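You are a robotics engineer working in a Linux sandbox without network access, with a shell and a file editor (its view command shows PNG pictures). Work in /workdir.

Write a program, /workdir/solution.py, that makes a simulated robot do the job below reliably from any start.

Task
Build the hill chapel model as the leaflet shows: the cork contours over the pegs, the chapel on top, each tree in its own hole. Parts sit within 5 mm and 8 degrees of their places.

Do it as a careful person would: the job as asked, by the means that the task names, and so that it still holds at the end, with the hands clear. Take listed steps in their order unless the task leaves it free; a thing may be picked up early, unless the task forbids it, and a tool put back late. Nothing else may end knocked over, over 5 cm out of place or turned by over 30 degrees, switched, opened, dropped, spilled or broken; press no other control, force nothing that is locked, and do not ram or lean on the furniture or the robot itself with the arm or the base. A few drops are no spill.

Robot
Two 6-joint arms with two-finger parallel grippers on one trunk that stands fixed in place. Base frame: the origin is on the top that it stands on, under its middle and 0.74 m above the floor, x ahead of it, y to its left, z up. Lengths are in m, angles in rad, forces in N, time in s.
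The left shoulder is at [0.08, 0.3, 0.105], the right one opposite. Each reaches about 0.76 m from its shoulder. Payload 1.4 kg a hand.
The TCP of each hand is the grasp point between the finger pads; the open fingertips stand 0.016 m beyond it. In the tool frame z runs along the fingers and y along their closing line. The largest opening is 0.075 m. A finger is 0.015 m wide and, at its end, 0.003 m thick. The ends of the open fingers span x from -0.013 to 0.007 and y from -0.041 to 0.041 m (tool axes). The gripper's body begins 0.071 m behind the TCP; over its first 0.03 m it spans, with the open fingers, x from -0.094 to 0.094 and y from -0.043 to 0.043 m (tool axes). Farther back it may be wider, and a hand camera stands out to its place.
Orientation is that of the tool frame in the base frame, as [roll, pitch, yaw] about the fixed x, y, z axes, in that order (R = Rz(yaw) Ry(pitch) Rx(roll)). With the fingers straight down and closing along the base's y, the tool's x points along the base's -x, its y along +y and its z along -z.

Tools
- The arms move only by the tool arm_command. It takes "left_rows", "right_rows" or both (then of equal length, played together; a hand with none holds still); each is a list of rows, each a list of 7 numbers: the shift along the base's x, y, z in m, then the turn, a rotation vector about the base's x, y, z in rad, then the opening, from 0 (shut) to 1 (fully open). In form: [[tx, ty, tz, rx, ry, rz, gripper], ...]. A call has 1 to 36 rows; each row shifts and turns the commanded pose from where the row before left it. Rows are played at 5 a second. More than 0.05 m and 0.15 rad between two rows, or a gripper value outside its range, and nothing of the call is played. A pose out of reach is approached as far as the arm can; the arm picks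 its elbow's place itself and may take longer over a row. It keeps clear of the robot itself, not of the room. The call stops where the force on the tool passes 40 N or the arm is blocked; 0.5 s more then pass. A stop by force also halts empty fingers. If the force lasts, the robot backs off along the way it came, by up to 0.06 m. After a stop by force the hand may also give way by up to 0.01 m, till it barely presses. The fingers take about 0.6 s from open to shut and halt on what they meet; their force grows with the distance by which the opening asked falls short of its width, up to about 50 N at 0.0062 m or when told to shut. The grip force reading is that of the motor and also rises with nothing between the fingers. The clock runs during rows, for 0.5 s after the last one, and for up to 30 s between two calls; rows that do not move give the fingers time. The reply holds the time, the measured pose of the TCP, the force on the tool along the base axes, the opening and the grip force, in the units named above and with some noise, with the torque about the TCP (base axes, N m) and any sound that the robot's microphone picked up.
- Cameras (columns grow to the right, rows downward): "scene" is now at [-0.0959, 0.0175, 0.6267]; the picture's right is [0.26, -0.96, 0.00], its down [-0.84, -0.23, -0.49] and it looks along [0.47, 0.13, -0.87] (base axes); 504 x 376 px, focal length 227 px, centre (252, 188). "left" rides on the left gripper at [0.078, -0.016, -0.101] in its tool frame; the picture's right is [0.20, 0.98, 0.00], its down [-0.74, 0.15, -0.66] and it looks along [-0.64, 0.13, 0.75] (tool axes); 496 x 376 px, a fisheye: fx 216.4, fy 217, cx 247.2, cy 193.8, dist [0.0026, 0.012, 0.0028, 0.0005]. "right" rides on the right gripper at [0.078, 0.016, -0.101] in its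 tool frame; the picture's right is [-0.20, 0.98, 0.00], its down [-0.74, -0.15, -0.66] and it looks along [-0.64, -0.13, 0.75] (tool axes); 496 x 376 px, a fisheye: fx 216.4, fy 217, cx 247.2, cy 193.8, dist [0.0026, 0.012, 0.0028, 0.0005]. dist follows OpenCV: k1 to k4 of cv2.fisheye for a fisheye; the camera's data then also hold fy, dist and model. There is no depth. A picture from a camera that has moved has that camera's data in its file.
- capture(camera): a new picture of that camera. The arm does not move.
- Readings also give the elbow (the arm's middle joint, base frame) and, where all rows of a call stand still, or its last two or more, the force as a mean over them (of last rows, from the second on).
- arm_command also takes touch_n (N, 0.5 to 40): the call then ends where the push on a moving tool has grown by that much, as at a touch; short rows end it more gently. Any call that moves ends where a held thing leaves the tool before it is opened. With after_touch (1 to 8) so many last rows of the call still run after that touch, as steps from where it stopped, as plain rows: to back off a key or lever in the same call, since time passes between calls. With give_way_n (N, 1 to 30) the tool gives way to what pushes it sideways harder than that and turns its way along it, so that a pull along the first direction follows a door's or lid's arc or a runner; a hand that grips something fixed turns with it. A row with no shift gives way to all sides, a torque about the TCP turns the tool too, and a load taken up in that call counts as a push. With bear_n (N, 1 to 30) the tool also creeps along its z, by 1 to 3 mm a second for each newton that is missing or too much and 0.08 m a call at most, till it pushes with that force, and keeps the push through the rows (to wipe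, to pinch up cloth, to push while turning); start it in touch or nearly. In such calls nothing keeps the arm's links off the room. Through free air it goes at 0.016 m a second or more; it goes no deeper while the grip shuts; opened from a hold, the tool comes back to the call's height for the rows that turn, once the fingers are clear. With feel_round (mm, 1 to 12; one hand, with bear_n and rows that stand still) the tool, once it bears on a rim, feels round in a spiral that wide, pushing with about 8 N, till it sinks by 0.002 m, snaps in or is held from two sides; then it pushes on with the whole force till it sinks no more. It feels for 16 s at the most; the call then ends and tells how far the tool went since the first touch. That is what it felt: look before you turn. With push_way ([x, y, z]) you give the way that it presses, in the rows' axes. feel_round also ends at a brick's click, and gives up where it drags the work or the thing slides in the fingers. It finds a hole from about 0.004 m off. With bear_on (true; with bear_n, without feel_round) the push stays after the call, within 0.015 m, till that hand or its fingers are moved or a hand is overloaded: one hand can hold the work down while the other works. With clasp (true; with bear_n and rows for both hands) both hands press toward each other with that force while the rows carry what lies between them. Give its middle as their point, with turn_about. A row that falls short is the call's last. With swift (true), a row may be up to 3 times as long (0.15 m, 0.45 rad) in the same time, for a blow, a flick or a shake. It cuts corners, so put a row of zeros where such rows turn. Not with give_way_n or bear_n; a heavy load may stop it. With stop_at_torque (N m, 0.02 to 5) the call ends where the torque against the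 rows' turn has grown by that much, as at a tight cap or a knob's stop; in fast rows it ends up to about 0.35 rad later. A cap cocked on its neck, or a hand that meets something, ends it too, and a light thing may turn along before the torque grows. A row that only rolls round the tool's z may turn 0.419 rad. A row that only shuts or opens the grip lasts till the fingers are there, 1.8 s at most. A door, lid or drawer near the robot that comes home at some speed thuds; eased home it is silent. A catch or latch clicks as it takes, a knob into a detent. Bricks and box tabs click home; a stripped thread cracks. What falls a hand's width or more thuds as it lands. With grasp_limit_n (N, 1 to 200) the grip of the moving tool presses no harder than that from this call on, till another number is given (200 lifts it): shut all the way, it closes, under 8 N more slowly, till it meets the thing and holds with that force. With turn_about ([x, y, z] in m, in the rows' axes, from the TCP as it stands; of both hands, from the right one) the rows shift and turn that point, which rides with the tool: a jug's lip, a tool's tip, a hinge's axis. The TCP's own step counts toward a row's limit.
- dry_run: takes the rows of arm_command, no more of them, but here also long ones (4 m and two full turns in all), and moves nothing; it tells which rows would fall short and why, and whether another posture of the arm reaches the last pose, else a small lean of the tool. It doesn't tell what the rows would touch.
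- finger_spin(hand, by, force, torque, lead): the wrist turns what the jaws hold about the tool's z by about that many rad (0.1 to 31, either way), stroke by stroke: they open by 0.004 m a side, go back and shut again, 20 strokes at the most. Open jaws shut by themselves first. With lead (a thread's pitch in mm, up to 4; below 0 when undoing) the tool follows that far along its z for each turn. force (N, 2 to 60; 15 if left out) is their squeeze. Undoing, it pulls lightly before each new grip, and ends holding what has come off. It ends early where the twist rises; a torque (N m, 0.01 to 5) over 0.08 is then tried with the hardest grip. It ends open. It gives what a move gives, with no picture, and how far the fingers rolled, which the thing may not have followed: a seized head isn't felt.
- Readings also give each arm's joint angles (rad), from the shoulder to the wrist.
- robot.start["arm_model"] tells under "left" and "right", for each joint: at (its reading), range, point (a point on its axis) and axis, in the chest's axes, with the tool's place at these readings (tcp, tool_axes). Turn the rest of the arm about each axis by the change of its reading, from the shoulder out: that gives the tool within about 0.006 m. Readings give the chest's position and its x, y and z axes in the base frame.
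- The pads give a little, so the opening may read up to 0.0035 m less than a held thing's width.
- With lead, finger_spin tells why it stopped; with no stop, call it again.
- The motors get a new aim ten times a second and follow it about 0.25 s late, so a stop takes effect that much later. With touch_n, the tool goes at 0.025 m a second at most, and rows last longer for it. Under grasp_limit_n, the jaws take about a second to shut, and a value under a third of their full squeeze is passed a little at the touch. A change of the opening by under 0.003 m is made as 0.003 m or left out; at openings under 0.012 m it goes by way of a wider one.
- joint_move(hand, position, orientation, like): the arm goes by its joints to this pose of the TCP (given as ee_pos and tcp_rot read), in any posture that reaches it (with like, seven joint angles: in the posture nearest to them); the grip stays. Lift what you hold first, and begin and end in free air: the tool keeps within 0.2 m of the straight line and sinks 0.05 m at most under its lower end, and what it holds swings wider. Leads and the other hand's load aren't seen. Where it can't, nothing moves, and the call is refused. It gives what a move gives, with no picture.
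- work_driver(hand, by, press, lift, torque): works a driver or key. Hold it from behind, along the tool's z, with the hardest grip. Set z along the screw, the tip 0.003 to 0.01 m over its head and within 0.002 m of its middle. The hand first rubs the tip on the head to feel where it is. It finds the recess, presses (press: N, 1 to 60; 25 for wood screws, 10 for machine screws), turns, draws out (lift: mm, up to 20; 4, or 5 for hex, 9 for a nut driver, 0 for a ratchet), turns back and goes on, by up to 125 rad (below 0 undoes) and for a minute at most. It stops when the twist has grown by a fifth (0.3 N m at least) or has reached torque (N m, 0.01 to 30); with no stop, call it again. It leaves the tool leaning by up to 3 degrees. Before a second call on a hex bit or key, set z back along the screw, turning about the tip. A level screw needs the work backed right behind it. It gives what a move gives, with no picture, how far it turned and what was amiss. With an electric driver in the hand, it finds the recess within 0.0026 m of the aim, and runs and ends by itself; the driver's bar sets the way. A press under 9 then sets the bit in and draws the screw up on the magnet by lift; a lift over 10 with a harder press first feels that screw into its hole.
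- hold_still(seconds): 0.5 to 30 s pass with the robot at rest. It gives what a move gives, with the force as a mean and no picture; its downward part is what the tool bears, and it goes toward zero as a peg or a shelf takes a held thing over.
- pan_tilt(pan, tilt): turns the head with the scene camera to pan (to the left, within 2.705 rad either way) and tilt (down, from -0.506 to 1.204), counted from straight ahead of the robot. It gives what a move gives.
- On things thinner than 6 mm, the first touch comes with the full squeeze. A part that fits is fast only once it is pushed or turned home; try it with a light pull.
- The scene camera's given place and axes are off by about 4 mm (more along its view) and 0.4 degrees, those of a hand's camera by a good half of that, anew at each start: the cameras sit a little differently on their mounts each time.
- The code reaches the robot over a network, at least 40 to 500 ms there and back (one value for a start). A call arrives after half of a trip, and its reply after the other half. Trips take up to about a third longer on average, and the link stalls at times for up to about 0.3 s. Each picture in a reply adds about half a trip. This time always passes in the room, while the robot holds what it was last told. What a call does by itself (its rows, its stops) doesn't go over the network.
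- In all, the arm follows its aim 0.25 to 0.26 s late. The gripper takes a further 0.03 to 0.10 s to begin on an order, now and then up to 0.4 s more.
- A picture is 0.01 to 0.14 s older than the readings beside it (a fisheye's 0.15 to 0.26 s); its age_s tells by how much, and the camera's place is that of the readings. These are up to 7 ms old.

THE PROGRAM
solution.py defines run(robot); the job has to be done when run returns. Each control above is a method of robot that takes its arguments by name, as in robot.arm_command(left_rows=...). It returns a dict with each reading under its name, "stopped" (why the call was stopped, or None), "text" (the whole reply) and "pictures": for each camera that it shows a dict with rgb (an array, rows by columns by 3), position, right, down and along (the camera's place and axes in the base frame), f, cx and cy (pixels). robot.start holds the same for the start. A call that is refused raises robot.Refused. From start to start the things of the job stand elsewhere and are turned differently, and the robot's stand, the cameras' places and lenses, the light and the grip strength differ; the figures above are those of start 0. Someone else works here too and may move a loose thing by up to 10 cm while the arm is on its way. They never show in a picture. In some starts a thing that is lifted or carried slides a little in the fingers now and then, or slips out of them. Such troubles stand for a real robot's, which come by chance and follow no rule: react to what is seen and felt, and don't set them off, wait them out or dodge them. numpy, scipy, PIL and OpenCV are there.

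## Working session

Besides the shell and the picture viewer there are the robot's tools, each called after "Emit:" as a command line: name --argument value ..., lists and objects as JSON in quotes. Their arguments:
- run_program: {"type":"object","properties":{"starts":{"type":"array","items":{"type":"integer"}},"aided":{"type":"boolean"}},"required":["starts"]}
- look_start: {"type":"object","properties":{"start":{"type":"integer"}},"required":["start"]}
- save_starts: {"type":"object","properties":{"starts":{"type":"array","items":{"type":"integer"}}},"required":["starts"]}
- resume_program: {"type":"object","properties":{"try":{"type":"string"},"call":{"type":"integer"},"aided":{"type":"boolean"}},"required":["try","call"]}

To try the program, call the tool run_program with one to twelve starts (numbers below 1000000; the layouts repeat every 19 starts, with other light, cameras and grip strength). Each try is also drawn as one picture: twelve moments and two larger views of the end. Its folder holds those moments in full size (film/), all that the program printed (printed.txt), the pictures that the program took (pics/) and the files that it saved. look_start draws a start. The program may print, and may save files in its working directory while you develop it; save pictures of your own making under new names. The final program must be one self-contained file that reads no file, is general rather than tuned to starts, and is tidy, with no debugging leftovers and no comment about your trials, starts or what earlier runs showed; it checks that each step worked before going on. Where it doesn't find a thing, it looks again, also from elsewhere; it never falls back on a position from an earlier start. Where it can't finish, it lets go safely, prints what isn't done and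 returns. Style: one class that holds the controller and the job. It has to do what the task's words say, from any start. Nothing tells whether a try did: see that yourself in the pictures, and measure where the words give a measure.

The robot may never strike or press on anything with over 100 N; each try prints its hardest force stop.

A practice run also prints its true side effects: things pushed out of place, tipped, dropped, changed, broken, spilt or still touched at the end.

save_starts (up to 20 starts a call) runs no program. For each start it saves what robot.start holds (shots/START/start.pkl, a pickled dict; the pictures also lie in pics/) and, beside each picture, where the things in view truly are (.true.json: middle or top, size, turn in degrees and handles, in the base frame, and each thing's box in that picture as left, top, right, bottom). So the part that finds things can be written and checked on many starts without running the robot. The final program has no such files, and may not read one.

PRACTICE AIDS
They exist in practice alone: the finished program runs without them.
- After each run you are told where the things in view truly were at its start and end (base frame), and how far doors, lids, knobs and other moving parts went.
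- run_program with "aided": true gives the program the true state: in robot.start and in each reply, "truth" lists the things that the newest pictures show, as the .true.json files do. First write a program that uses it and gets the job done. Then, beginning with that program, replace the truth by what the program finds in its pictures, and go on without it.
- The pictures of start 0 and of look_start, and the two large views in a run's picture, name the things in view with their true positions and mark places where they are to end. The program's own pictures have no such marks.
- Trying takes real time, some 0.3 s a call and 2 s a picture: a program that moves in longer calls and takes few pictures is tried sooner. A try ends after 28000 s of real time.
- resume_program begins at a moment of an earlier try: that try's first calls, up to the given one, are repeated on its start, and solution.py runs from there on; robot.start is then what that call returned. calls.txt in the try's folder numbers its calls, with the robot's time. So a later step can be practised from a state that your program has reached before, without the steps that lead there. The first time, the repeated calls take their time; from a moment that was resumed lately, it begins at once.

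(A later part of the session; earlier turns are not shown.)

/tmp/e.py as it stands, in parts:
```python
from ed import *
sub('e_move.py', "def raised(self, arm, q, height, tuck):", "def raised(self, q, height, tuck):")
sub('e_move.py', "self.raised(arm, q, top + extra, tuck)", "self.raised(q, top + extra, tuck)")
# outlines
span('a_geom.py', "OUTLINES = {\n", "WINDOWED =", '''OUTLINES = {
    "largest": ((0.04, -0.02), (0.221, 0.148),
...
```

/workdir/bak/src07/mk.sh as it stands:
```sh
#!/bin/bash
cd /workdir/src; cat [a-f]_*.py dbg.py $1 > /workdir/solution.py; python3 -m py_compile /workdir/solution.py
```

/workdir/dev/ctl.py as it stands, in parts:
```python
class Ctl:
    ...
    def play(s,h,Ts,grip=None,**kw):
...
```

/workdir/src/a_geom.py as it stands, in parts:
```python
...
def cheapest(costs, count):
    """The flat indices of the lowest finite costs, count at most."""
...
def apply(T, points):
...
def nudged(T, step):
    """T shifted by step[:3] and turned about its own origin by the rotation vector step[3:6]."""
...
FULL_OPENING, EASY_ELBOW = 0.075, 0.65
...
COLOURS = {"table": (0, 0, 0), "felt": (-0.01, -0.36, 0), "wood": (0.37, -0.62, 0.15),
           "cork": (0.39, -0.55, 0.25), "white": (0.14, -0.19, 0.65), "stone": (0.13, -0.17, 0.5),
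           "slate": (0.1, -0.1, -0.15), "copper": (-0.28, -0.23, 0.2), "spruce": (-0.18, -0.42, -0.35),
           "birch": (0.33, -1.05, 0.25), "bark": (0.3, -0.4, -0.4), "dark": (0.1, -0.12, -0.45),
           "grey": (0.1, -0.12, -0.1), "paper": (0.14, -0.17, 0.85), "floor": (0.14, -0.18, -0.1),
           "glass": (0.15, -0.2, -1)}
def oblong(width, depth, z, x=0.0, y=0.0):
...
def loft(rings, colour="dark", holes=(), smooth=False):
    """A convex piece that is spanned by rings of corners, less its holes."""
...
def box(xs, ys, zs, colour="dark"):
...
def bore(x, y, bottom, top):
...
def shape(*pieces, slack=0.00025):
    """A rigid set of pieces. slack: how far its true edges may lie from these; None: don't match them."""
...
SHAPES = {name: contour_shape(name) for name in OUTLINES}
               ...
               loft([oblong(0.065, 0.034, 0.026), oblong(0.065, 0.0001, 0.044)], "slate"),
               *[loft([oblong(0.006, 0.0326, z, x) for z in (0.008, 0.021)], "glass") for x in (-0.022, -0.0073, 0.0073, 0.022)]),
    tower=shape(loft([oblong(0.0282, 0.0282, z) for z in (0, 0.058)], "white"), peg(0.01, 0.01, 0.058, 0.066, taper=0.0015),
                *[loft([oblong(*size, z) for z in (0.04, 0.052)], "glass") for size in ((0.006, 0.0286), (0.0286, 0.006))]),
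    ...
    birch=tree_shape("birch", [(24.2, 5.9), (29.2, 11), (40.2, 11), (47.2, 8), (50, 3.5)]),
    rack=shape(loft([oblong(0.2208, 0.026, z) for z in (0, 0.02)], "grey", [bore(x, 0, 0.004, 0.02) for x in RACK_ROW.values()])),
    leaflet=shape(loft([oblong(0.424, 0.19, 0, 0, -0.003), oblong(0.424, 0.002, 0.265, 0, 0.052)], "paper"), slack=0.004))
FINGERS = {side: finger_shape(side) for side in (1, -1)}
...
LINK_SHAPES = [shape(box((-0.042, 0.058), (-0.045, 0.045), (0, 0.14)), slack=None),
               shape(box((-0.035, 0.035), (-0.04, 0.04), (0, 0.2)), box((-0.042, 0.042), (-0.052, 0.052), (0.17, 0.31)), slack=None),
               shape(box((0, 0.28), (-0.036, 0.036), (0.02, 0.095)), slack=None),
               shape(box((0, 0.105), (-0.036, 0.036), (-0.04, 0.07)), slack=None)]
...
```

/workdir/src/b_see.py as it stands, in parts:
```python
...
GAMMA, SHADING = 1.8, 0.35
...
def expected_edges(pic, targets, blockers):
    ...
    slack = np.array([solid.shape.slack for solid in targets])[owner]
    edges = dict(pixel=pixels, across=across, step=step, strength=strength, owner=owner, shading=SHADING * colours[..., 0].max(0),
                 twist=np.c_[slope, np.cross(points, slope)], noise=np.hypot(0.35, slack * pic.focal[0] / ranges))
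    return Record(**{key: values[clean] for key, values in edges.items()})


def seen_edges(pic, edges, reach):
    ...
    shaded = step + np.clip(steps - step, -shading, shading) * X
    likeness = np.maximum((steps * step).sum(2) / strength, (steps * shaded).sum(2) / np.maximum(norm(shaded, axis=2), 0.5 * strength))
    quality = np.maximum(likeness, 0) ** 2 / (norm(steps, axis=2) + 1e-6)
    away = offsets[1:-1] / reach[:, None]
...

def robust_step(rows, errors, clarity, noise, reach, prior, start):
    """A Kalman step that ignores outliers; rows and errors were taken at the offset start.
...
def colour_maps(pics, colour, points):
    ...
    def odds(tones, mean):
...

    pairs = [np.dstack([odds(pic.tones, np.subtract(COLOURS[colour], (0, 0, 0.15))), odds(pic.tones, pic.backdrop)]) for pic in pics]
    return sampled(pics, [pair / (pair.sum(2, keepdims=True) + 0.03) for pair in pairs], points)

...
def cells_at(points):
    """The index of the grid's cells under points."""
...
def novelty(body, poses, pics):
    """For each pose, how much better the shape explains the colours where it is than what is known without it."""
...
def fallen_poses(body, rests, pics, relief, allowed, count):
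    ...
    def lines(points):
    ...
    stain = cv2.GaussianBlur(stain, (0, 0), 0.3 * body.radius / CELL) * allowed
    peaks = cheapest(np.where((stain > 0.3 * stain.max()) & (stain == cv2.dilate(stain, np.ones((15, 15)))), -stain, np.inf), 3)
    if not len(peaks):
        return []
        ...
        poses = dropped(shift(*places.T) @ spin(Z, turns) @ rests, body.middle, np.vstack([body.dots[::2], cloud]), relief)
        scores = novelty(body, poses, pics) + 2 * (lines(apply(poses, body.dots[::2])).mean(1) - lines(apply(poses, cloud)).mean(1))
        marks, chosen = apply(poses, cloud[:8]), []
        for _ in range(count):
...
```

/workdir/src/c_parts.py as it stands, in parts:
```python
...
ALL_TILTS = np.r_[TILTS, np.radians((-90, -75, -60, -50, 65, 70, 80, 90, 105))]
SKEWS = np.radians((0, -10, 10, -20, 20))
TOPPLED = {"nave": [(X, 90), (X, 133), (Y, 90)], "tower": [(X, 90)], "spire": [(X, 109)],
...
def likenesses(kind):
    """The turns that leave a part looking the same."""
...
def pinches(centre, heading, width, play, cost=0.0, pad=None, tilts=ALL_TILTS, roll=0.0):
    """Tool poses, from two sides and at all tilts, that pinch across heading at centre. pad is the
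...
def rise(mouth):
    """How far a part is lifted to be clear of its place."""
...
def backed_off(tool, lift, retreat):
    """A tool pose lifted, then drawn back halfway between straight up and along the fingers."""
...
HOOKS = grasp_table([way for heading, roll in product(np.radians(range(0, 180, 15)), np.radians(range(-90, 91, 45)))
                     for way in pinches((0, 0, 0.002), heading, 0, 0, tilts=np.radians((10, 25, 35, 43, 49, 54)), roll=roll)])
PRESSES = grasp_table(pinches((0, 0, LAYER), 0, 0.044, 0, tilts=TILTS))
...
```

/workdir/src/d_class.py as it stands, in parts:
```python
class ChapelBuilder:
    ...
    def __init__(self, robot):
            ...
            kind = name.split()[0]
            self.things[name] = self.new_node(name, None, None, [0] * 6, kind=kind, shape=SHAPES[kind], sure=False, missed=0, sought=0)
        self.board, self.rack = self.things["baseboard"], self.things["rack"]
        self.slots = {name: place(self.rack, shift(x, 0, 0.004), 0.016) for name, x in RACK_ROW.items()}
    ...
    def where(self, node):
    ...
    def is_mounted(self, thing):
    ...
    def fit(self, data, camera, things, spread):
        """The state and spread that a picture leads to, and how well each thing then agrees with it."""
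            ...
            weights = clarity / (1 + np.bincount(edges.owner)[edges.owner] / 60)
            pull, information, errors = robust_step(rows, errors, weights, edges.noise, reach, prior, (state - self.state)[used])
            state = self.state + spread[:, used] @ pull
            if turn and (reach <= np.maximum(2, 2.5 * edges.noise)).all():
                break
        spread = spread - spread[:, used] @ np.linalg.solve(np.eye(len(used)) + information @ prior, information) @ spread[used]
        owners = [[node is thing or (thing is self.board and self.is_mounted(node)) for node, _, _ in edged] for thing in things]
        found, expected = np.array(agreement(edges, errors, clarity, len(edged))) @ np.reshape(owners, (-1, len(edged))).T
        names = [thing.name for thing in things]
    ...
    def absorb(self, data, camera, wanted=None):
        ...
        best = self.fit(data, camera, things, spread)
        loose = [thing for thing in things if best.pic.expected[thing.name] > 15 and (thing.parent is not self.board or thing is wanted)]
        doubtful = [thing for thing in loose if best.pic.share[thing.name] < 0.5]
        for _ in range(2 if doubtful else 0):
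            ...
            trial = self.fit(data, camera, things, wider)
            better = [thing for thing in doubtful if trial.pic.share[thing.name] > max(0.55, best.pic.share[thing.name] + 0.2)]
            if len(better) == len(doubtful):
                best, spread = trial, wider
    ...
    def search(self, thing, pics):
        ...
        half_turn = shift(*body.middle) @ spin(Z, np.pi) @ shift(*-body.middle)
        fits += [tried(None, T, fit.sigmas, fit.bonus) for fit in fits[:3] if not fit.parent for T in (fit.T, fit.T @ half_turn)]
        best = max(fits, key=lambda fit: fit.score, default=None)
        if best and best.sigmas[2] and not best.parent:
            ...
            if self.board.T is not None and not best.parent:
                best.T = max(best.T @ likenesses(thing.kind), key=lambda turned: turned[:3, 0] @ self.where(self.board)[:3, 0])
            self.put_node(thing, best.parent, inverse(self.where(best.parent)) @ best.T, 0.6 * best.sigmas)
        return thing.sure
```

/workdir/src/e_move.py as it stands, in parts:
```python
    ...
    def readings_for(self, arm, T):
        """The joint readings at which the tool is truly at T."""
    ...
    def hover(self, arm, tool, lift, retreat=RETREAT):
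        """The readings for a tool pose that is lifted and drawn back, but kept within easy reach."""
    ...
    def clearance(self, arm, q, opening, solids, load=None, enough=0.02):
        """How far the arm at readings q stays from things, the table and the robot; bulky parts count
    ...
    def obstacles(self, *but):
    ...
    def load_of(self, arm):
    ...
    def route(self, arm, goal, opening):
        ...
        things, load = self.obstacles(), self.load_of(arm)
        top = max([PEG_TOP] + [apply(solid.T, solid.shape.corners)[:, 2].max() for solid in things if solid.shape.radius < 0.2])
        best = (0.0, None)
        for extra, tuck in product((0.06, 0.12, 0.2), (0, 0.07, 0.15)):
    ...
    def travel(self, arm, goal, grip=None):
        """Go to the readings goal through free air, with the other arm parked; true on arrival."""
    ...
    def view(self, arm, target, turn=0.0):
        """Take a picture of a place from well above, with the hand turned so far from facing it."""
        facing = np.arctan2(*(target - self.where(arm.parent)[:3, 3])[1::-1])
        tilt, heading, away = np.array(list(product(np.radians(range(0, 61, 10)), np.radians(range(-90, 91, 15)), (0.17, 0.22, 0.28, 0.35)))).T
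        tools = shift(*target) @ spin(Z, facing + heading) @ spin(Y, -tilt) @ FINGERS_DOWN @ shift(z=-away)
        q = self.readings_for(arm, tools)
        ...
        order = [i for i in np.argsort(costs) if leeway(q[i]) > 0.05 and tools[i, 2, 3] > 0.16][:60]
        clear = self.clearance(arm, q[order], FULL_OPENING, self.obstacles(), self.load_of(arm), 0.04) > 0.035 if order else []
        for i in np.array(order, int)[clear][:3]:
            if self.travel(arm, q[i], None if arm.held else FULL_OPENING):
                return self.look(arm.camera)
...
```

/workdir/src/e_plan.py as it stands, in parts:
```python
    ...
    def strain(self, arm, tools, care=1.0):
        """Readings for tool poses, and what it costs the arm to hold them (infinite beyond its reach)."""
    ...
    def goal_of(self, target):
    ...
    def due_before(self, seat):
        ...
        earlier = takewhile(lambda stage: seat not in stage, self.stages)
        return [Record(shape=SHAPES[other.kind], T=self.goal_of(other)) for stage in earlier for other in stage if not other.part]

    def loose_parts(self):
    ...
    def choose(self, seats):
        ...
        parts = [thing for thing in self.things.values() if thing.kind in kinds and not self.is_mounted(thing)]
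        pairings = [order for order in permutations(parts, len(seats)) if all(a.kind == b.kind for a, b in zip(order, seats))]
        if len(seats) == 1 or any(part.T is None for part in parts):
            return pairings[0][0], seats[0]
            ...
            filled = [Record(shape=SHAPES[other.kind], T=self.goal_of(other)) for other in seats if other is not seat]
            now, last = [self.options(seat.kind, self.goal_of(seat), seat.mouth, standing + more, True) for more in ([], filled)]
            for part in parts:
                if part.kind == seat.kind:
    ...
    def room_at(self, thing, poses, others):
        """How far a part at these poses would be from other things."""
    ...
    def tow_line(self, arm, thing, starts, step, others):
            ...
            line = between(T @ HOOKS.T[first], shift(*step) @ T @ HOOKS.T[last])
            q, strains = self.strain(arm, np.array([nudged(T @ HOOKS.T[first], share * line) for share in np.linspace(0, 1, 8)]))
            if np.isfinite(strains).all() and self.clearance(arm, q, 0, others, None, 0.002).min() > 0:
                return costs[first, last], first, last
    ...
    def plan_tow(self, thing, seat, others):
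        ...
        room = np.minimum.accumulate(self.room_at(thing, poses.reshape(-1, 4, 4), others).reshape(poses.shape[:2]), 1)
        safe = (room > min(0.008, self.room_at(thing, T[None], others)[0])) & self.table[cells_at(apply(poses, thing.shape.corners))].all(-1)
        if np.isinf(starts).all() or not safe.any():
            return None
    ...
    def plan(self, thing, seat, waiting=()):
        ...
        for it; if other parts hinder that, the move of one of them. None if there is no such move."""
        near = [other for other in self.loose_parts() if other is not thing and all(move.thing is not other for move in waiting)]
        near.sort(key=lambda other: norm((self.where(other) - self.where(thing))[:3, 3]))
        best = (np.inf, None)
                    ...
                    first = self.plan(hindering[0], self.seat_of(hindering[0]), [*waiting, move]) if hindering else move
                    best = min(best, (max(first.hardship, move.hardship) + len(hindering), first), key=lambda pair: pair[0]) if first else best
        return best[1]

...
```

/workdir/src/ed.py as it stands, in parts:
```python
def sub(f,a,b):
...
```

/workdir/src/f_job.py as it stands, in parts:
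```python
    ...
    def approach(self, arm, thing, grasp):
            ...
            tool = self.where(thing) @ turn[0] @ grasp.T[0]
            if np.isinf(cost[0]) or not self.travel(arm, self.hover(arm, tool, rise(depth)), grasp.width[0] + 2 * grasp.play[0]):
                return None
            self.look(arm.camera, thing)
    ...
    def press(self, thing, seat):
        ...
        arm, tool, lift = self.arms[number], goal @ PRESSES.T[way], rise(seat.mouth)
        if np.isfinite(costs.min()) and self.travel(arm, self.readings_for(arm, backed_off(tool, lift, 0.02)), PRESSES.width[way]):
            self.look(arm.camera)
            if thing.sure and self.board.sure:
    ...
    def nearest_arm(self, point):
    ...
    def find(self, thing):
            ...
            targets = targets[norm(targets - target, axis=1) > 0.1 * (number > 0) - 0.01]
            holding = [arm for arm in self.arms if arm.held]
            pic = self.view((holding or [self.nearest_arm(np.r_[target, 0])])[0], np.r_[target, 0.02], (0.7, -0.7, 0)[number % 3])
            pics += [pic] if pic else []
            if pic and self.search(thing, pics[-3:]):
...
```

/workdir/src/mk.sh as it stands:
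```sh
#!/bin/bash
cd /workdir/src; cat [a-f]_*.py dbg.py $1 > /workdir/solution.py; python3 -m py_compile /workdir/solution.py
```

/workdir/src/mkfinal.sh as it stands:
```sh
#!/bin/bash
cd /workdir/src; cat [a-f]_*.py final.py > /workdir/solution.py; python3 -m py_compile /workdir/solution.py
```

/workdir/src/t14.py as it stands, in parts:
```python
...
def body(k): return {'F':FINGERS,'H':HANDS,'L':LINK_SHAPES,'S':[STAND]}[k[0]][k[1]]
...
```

```bash
cd /workdir/src; ./mkfinal.sh; cp /workdir/solution.py /tmp/before.py; cat >> /tmp/e.py <<'EOF'
sub('a_geom.py', '''               *[loft([oblong(0.006, 0.0326, z, x) for z in (0.008, 0.021)], "glass") for x in (-0.022, -0.0073, 0.0073, 0.022)]),''',
'''               *[loft([oblong(0.006, 0.0326, z, x) for z in (0.008, 0.021)], "glass")
                 for x in (-0.022, -0.0073, 0.0073, 0.022)]),''')
sub('a_geom.py', '''    rack=shape(loft([oblong(0.2208, 0.026, z) for z in (0, 0.02)], "grey", [bore(''', '''    rack=shape(loft([oblong(0.2208, 0.026, z) for z in (0, 0.02)], "grey",
                    [bore(''')
sub('a_geom.py', '''(0, 0.2)), box((-0.042, 0.042), (-0.052, 0.052), (0.17, 0.31)), slack=None),''', '''(0, 0.2)),
                     box((-0.042, 0.042), (-0.052, 0.052), (0.17, 0.31)), slack=None),''')
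sub('b_see.py', '''    edges = dict(pixel=pixels, across=across, step=step, strength=strength, owner=owner, shading=SHADING * colours[..., 0].max(0),
                 twist=np.c_[slope, np.cross(points, slope)], noise=np.hypot(0.35, slack * pic.focal[0] / ranges))''',
'''    edges = dict(pixel=pixels, across=across, step=step, strength=strength, owner=owner,
                 shading=SHADING * colours[..., 0].max(0), twist=np.c_[slope, np.cross(points, slope)],
                 noise=np.hypot(0.35, slack * pic.focal[0] / ranges))''')
sub('b_see.py', '''(steps * step).sum(2) / strength, (steps * shaded)''', '''(steps * step).sum(2) / strength,
                          (steps * shaded)''')
sub('b_see.py', '''    pairs = [np.dstack([odds(pic.tones, np.subtract(COLOURS[colour], (0, 0, 0.15))), odds(pic.tones, pic.backdrop)]) for pic in pics]
''', '''    wanted = np.subtract(COLOURS[colour], (0, 0, 0.15))
    pairs = [np.dstack([odds(pic.tones, wanted), odds(pic.tones, pic.backdrop)]) for pic in pics]
''')
sub('b_see.py', '''    peaks = cheapest(np.where((stain > 0.3 * stain.max()) & (stain == cv2.dilate(stain, np.ones((15, 15)))), -stain, np.inf), 3)
''', '''    tops = (stain > 0.3 * stain.max()) & (stain == cv2.dilate(stain, np.ones((15, 15))))
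    peaks = cheapest(np.where(tops, -stain, np.inf), 3)
''')
sub('b_see.py', '''        scores = novelty(body, poses, pics) + 2 * (lines(apply(poses, body.dots[::2])).mean(1) - lines(apply(poses, cloud)).mean(1))
''', '''        outlined = lines(apply(poses, body.dots[::2])).mean(1) - lines(apply(poses, cloud)).mean(1)
        scores = novelty(body, poses, pics) + 2 * outlined
''')
sub('c_parts.py', '''for way in pinches((0, 0, 0.002), heading, 0, 0, tilts=np.radians((10, 25, 35, 43, 49, 54)), roll=roll)])''',
'''for way in pinches((0, 0, 0.002), heading, 0, 0, tilts=HOOK_TILTS, roll=roll)])''')
sub('c_parts.py', '''SKEWS = np''', '''HOOK_TILTS = np.radians((10, 25, 35, 43, 49, 54))
SKEWS = np''')
sub('d_class.py', '''kind=kind, shape=SHAPES[kind], sure=False''', '''kind=kind, shape=SHAPES[kind],
                                              sure=False''')
sub('d_class.py', '''            pull, information, errors = robust_step(rows, errors, weights, edges.noise, reach, prior, (state - self.state)[used])
''', '''            offset = (state - self.state)[used]
            pull, information, errors = robust_step(rows, errors, weights, edges.noise, reach, prior, offset)
''')
sub('d_class.py', '''        spread = spread - spread[:, used] @ np.linalg.solve(np.eye(len(used)) + information @ prior, information) @ spread[used]
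        owners = [[node is thing or (thing is self.board and self.is_mounted(node)) for node, _, _ in edged] for thing in things]
''', '''        gain = np.linalg.solve(np.eye(len(used)) + information @ prior, information)
        spread = spread - spread[:, used] @ gain @ spread[used]
        owners = [[node is thing or (thing is self.board and self.is_mounted(node)) for node, _, _ in edged]
                  for thing in things]
''')
sub('d_class.py', '''        loose = [thing for thing in things if best.pic.expected[thing.name] > 15 and (thing''', '''        loose = [thing for thing in things
                 if best.pic.expected[thing.name] > 15 and (thing''')
sub('d_class.py', '''            better = [thing for thing in doubtful if trial''', '''            better = [thing for thing in doubtful
                      if trial''')
sub('d_class.py', '''for fit in fits[:3] if not fit.parent for T in''', '''for fit in fits[:3] if not fit.parent
                 for T in''')
sub('d_class.py', '''                best.T = max(best.T @ likenesses(thing.kind), key=lambda turned: turned[:3, 0] @ self.where(self.board)[:3, 0])
''', '''                lengthwise = self.where(self.board)[:3, 0]
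                best.T = max(best.T @ likenesses(thing.kind), key=lambda turned: turned[:3, 0] @ lengthwise)
''')
sub('e_move.py', '''[:, 2].max() for solid in things if solid.shape.radius < 0.2])''', '''[:, 2].max()
                               for solid in things if solid.shape.radius < 0.2])''')
sub('e_move.py', '''        tilt, heading, away = np.array(list(product(np.radians(range(0, 61, 10)), np.radians(range(-90, 91, 15)), (0.17, 0.22, 0.28, 0.35)))).T
''', '''        choices = product(np.radians(range(0, 61, 10)), np.radians(range(-90, 91, 15)), (0.17, 0.22, 0.28, 0.35))
        tilt, heading, away = np.array(list(choices)).T
''')
sub('e_move.py', '''        clear = self.clearance(arm, q[order], FULL_OPENING, self.obstacles(), self.load_of(arm), 0.04) > 0.035 if order else []
        for i in np.array(order, int)[clear][:3]:
''', '''        if not order:
            return None
        clear = self.clearance(arm, q[order], FULL_OPENING, self.obstacles(), self.load_of(arm), 0.04) > 0.035
        for i in np.array(order)[clear][:3]:
''')
sub('e_plan.py', '''T=self.goal_of(other)) for stage in earlier''', '''T=self.goal_of(other))
                for stage in earlier''')
sub('e_plan.py', '''permutations(parts, len(seats)) if all''', '''permutations(parts, len(seats))
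                    if all''')
sub('e_plan.py', '''standing + more, True) for more in''', '''standing + more, True)
                         for more in''')
sub('e_plan.py', '''            q, strains = self.strain(arm, np.array([nudged(T @ HOOKS.T[first], share * line) for share in np.linspace(0, 1, 8)]))
''', '''            tools = np.array([nudged(T @ HOOKS.T[first], share * line) for share in np.linspace(0, 1, 8)])
            q, strains = self.strain(arm, tools)
''')
sub('e_plan.py', '''        safe = (room > min(0.008, self.room_at(thing, T[None], others)[0])) & self.table[cells_at(apply(poses, thing.shape.corners))].all(-1)
''', '''        on_table = self.table[cells_at(apply(poses, thing.shape.corners))].all(-1)
        safe = on_table & (room > min(0.008, self.room_at(thing, T[None], others)[0]))
''')
sub('e_plan.py', '''self.loose_parts() if other is not thing and all(move''', '''self.loose_parts()
                if other is not thing and all(move''')
sub('e_plan.py', '''                    best = min(best, (max(first.hardship, move.hardship) + len(hindering), first), key=lambda pair: pair[0]) if first else best
''', '''                    hardship = max(first.hardship, move.hardship) + len(hindering) if first else np.inf
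                    if hardship < best[0]:
                        best = (hardship, first)
''')
sub('f_job.py', '''            if np.isinf(cost[0]) or not self.travel(arm, self.hover(arm, tool, rise(depth)), grasp.width[0] + 2 * grasp.play[0]):
''', '''            opening = grasp.width[0] + 2 * grasp.play[0]
            if np.isinf(cost[0]) or not self.travel(arm, self.hover(arm, tool, rise(depth)), opening):
''')
sub('f_job.py', '''        if np.isfinite(costs.min()) and self.travel(arm, self.readings_for(arm, backed_off(tool, lift, 0.02)), PRESSES.width[way]):
''', '''        above = self.readings_for(arm, backed_off(tool, lift, 0.02))
        if np.isfinite(costs.min()) and self.travel(arm, above, PRESSES.width[way]):
''')
sub('f_job.py', '''            holding = [arm for arm in self.arms if arm.held]
            pic = self.view((holding or [self.nearest_arm(np.r_[target, 0])])[0], np.r_[target, 0.02], (0.7, -0.7, 0)[number % 3])
''', '''            viewer = next((arm for arm in self.arms if arm.held), self.nearest_arm(np.r_[target, 0]))
            pic = self.view(viewer, np.r_[target, 0.02], (0.7, -0.7, 0)[number % 3])
''')
EOF
PYTHONPATH=. python3 /tmp/e.py && ./mkfinal.sh && diff /tmp/before.py /workdir/solution.py | head -220; grep -c '.\{121,\}' /workdir/solution.py
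```

```text
221,225c221,230
<     "largest": ((0.04, -0.02), (0.221, 0.148), (1011.6, -21.4, 26.5, -4.2, 1.5, 26, 37.2, -8.8, 0.9, 20.8, -10.1, 0, 1.8)),
<     "large": ((0.033, -0.013), (0.193, 0.124), (1023.1, -36, 16.9, -2.1, 2.2, 19.3, 29.8, -22.7, -1.2, 18.3, -8.4, -1.2, 1.3)),
<     "medium": ((0.023, -0.007), (0.165, 0.1), (1033.5, -17.7, 0.9, -2.2, 0.7, 14.7, 22.9, -35.4, -0.9, 14.3, -6.2, -0.4, 0.4)),
<     "small": ((0.016, -0.003), (0.14, 0.078), (1053, -6.6, 0.6, -0.6, 0.1, 10.2, 15.5, -47, 0.1, 10.2, -4.5, 0.3, 0.3)),
<     "smallest": ((0.013, 0.0), (0.12, 0.054), (1053.4, -25.4, 0.7, 1.3, 0.3, 2.8, 7.8, -56.4, -0.4, 8.7, -2.8, -0.2, 0.4))}
---
>     "largest": ((0.04, -0.02), (0.221, 0.148),
>                 (1011.6, -21.4, 26.5, -4.2, 1.5, 26, 37.2, -8.8, 0.9, 20.8, -10.1, 0, 1.8)),
>     "large": ((0.033, -0.013), (0.193, 0.124),
>               (1023.1, -36, 16.9, -2.1, 2.2, 19.3, 29.8, -22.7, -1.2, 18.3, -8.4, -1.2, 1.3)),
>     "medium": ((0.023, -0.007), (0.165, 0.1),
>                (1033.5, -17.7, 0.9, -2.2, 0.7, 14.7, 22.9, -35.4, -0.9, 14.3, -6.2, -0.4, 0.4)),
>     "small": ((0.016, -0.003), (0.14, 0.078),
>               (1053, -6.6, 0.6, -0.6, 0.1, 10.2, 15.5, -47, 0.1, 10.2, -4.5, 0.3, 0.3)),
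>     "smallest": ((0.013, 0.0), (0.12, 0.054),
>                  (1053.4, -25.4, 0.7, 1.3, 0.3, 2.8, 7.8, -56.4, -0.4, 8.7, -2.8, -0.2, 0.4))}
269c274,275
<                *[loft([oblong(0.006, 0.0326, z, x) for z in (0.008, 0.021)], "glass") for x in (-0.022, -0.0073, 0.0073, 0.022)]),
---
>                *[loft([oblong(0.006, 0.0326, z, x) for z in (0.008, 0.021)], "glass")
>                  for x in (-0.022, -0.0073, 0.0073, 0.022)]),
275c281,282
<     rack=shape(loft([oblong(0.2208, 0.026, z) for z in (0, 0.02)], "grey", [bore(x, 0, 0.004, 0.02) for x in RACK_ROW.values()])),
---
>     rack=shape(loft([oblong(0.2208, 0.026, z) for z in (0, 0.02)], "grey",
>                     [bore(x, 0, 0.004, 0.02) for x in RACK_ROW.values()])),
280c287,288
<                shape(box((-0.035, 0.035), (-0.04, 0.04), (0, 0.2)), box((-0.042, 0.042), (-0.052, 0.052), (0.17, 0.31)), slack=None),
---
>                shape(box((-0.035, 0.035), (-0.04, 0.04), (0, 0.2)),
>                      box((-0.042, 0.042), (-0.052, 0.052), (0.17, 0.31)), slack=None),
447,448c455,457
<     edges = dict(pixel=pixels, across=across, step=step, strength=strength, owner=owner, shading=SHADING * colours[..., 0].max(0),
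<                  twist=np.c_[slope, np.cross(points, slope)], noise=np.hypot(0.35, slack * pic.focal[0] / ranges))
---
>     edges = dict(pixel=pixels, across=across, step=step, strength=strength, owner=owner,
>                  shading=SHADING * colours[..., 0].max(0), twist=np.c_[slope, np.cross(points, slope)],
>                  noise=np.hypot(0.35, slack * pic.focal[0] / ranges))
464c473,474
<     likeness = np.maximum((steps * step).sum(2) / strength, (steps * shaded).sum(2) / np.maximum(norm(shaded, axis=2), 0.5 * strength))
---
>     likeness = np.maximum((steps * step).sum(2) / strength,
>                           (steps * shaded).sum(2) / np.maximum(norm(shaded, axis=2), 0.5 * strength))
567c577,578
<     pairs = [np.dstack([odds(pic.tones, np.subtract(COLOURS[colour], (0, 0, 0.15))), odds(pic.tones, pic.backdrop)]) for pic in pics]
---
>     wanted = np.subtract(COLOURS[colour], (0, 0, 0.15))
>     pairs = [np.dstack([odds(pic.tones, wanted), odds(pic.tones, pic.backdrop)]) for pic in pics]
677c688,689
<     peaks = cheapest(np.where((stain > 0.3 * stain.max()) & (stain == cv2.dilate(stain, np.ones((15, 15)))), -stain, np.inf), 3)
---
>     tops = (stain > 0.3 * stain.max()) & (stain == cv2.dilate(stain, np.ones((15, 15))))
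>     peaks = cheapest(np.where(tops, -stain, np.inf), 3)
684c696,697
<         scores = novelty(body, poses, pics) + 2 * (lines(apply(poses, body.dots[::2])).mean(1) - lines(apply(poses, cloud)).mean(1))
---
>         outlined = lines(apply(poses, body.dots[::2])).mean(1) - lines(apply(poses, cloud)).mean(1)
>         scores = novelty(body, poses, pics) + 2 * outlined
700a714
> HOOK_TILTS = np.radians((10, 25, 35, 43, 49, 54))
830c844
<                      for way in pinches((0, 0, 0.002), heading, 0, 0, tilts=np.radians((10, 25, 35, 43, 49, 54)), roll=roll)])
---
>                      for way in pinches((0, 0, 0.002), heading, 0, 0, tilts=HOOK_TILTS, roll=roll)])
854c868,869
<             self.things[name] = self.new_node(name, None, None, [0] * 6, kind=kind, shape=SHAPES[kind], sure=False, missed=0, sought=0)
---
>             self.things[name] = self.new_node(name, None, None, [0] * 6, kind=kind, shape=SHAPES[kind],
>                                               sure=False, missed=0, sought=0)
994c1009,1010
<             pull, information, errors = robust_step(rows, errors, weights, edges.noise, reach, prior, (state - self.state)[used])
---
>             offset = (state - self.state)[used]
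>             pull, information, errors = robust_step(rows, errors, weights, edges.noise, reach, prior, offset)
998,999c1014,1017
<         spread = spread - spread[:, used] @ np.linalg.solve(np.eye(len(used)) + information @ prior, information) @ spread[used]
<         owners = [[node is thing or (thing is self.board and self.is_mounted(node)) for node, _, _ in edged] for thing in things]
---
>         gain = np.linalg.solve(np.eye(len(used)) + information @ prior, information)
>         spread = spread - spread[:, used] @ gain @ spread[used]
>         owners = [[node is thing or (thing is self.board and self.is_mounted(node)) for node, _, _ in edged]
>                   for thing in things]
1012c1030,1031
<         loose = [thing for thing in things if best.pic.expected[thing.name] > 15 and (thing.parent is not self.board or thing is wanted)]
---
>         loose = [thing for thing in things
>                  if best.pic.expected[thing.name] > 15 and (thing.parent is not self.board or thing is wanted)]
1019c1038,1039
<             better = [thing for thing in doubtful if trial.pic.share[thing.name] > max(0.55, best.pic.share[thing.name] + 0.2)]
---
>             better = [thing for thing in doubtful
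>                       if trial.pic.share[thing.name] > max(0.55, best.pic.share[thing.name] + 0.2)]
1092c1112,1113
<         fits += [tried(None, T, fit.sigmas, fit.bonus) for fit in fits[:3] if not fit.parent for T in (fit.T, fit.T @ half_turn)]
---
>         fits += [tried(None, T, fit.sigmas, fit.bonus) for fit in fits[:3] if not fit.parent
>                  for T in (fit.T, fit.T @ half_turn)]
1099c1120,1121
<                 best.T = max(best.T @ likenesses(thing.kind), key=lambda turned: turned[:3, 0] @ self.where(self.board)[:3, 0])
---
>                 lengthwise = self.where(self.board)[:3, 0]
>                 best.T = max(best.T @ likenesses(thing.kind), key=lambda turned: turned[:3, 0] @ lengthwise)
1213c1235
<     def raised(self, arm, q, height, tuck):
---
>     def raised(self, q, height, tuck):
1223c1245,1246
<         top = max([PEG_TOP] + [apply(solid.T, solid.shape.corners)[:, 2].max() for solid in things if solid.shape.radius < 0.2])
---
>         top = max([PEG_TOP] + [apply(solid.T, solid.shape.corners)[:, 2].max()
>                                for solid in things if solid.shape.radius < 0.2])
1226c1249
<             path = [arm.q, *[self.raised(arm, q, top + extra, tuck) for q in (arm.q, goal)], goal]
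---
>             path = [arm.q, *[self.raised(q, top + extra, tuck) for q in (arm.q, goal)], goal]
1256c1279,1280
<         tilt, heading, away = np.array(list(product(np.radians(range(0, 61, 10)), np.radians(range(-90, 91, 15)), (0.17, 0.22, 0.28, 0.35)))).T
---
>         choices = product(np.radians(range(0, 61, 10)), np.radians(range(-90, 91, 15)), (0.17, 0.22, 0.28, 0.35))
>         tilt, heading, away = np.array(list(choices)).T
1261,1262c1285,1288
<         clear = self.clearance(arm, q[order], FULL_OPENING, self.obstacles(), self.load_of(arm), 0.04) > 0.035 if order else []
<         for i in np.array(order, int)[clear][:3]:
---
>         if not order:
>             return None
>         clear = self.clearance(arm, q[order], FULL_OPENING, self.obstacles(), self.load_of(arm), 0.04) > 0.035
>         for i in np.array(order)[clear][:3]:
1332c1358,1359
<         return [Record(shape=SHAPES[other.kind], T=self.goal_of(other)) for stage in earlier for other in stage if not other.part]
---
>         return [Record(shape=SHAPES[other.kind], T=self.goal_of(other))
>                 for stage in earlier for other in stage if not other.part]
1355c1382,1383
<         pairings = [order for order in permutations(parts, len(seats)) if all(a.kind == b.kind for a, b in zip(order, seats))]
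---
>         pairings = [order for order in permutations(parts, len(seats))
>                     if all(a.kind == b.kind for a, b in zip(order, seats))]
1361c1389,1390
<             now, last = [self.options(seat.kind, self.goal_of(seat), seat.mouth, standing + more, True) for more in ([], filled)]
---
>             now, last = [self.options(seat.kind, self.goal_of(seat), seat.mouth, standing + more, True)
>                          for more in ([], filled)]
1448c1477,1478
<             q, strains = self.strain(arm, np.array([nudged(T @ HOOKS.T[first], share * line) for share in np.linspace(0, 1, 8)]))
---
>             tools = np.array([nudged(T @ HOOKS.T[first], share * line) for share in np.linspace(0, 1, 8)])
>             q, strains = self.strain(arm, tools)
1461c1491,1492
<         safe = (room > min(0.008, self.room_at(thing, T[None], others)[0])) & self.table[cells_at(apply(poses, thing.shape.corners))].all(-1)
---
>         on_table = self.table[cells_at(apply(poses, thing.shape.corners))].all(-1)
>         safe = on_table & (room > min(0.008, self.room_at(thing, T[None], others)[0]))
1495c1526,1527
<         near = [other for other in self.loose_parts() if other is not thing and all(move.thing is not other for move in waiting)]
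---
>         near = [other for other in self.loose_parts()
>                 if other is not thing and all(move.thing is not other for move in waiting)]
1504c1536,1538
<                     best = min(best, (max(first.hardship, move.hardship) + len(hindering), first), key=lambda pair: pair[0]) if first else best
---
>                     hardship = max(first.hardship, move.hardship) + len(hindering) if first else np.inf
>                     if hardship < best[0]:
>                         best = (hardship, first)
1535c1569,1570
<             if np.isinf(cost[0]) or not self.travel(arm, self.hover(arm, tool, rise(depth)), grasp.width[0] + 2 * grasp.play[0]):
---
>             opening = grasp.width[0] + 2 * grasp.play[0]
>             if np.isinf(cost[0]) or not self.travel(arm, self.hover(arm, tool, rise(depth)), opening):
1741c1776,1777
<         if np.isfinite(costs.min()) and self.travel(arm, self.readings_for(arm, backed_off(tool, lift, 0.02)), PRESSES.width[way]):
---
>         above = self.readings_for(arm, backed_off(tool, lift, 0.02))
>         if np.isfinite(costs.min()) and self.travel(arm, above, PRESSES.width[way]):
1795,1796c1831,1832
<             holding = [arm for arm in self.arms if arm.held]
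<             pic = self.view((holding or [self.nearest_arm(np.r_[target, 0])])[0], np.r_[target, 0.02], (0.7, -0.7, 0)[number % 3])
---
>             viewer = next((arm for arm in self.arms if arm.held), self.nearest_arm(np.r_[target, 0]))
>             pic = self.view(viewer, np.r_[target, 0.02], (0.7, -0.7, 0)[number % 3])
31
```

```bash
cd /workdir/src; ./mk.sh x2.py; wc -l /workdir/solution.py; tail -12 /workdir/solution.py
```

```text
2098 /workdir/solution.py
        cv2.imwrite('fit%03d.jpg' % s.robot.n, im)
        return pic


def run(robot):
    R = Recorder(robot)
    try:
        Traced(R).build()
    except Exception:
        traceback.print_exc(file=LOG); print(traceback.format_exc()[-400:])
    finally:
        R.save()
```

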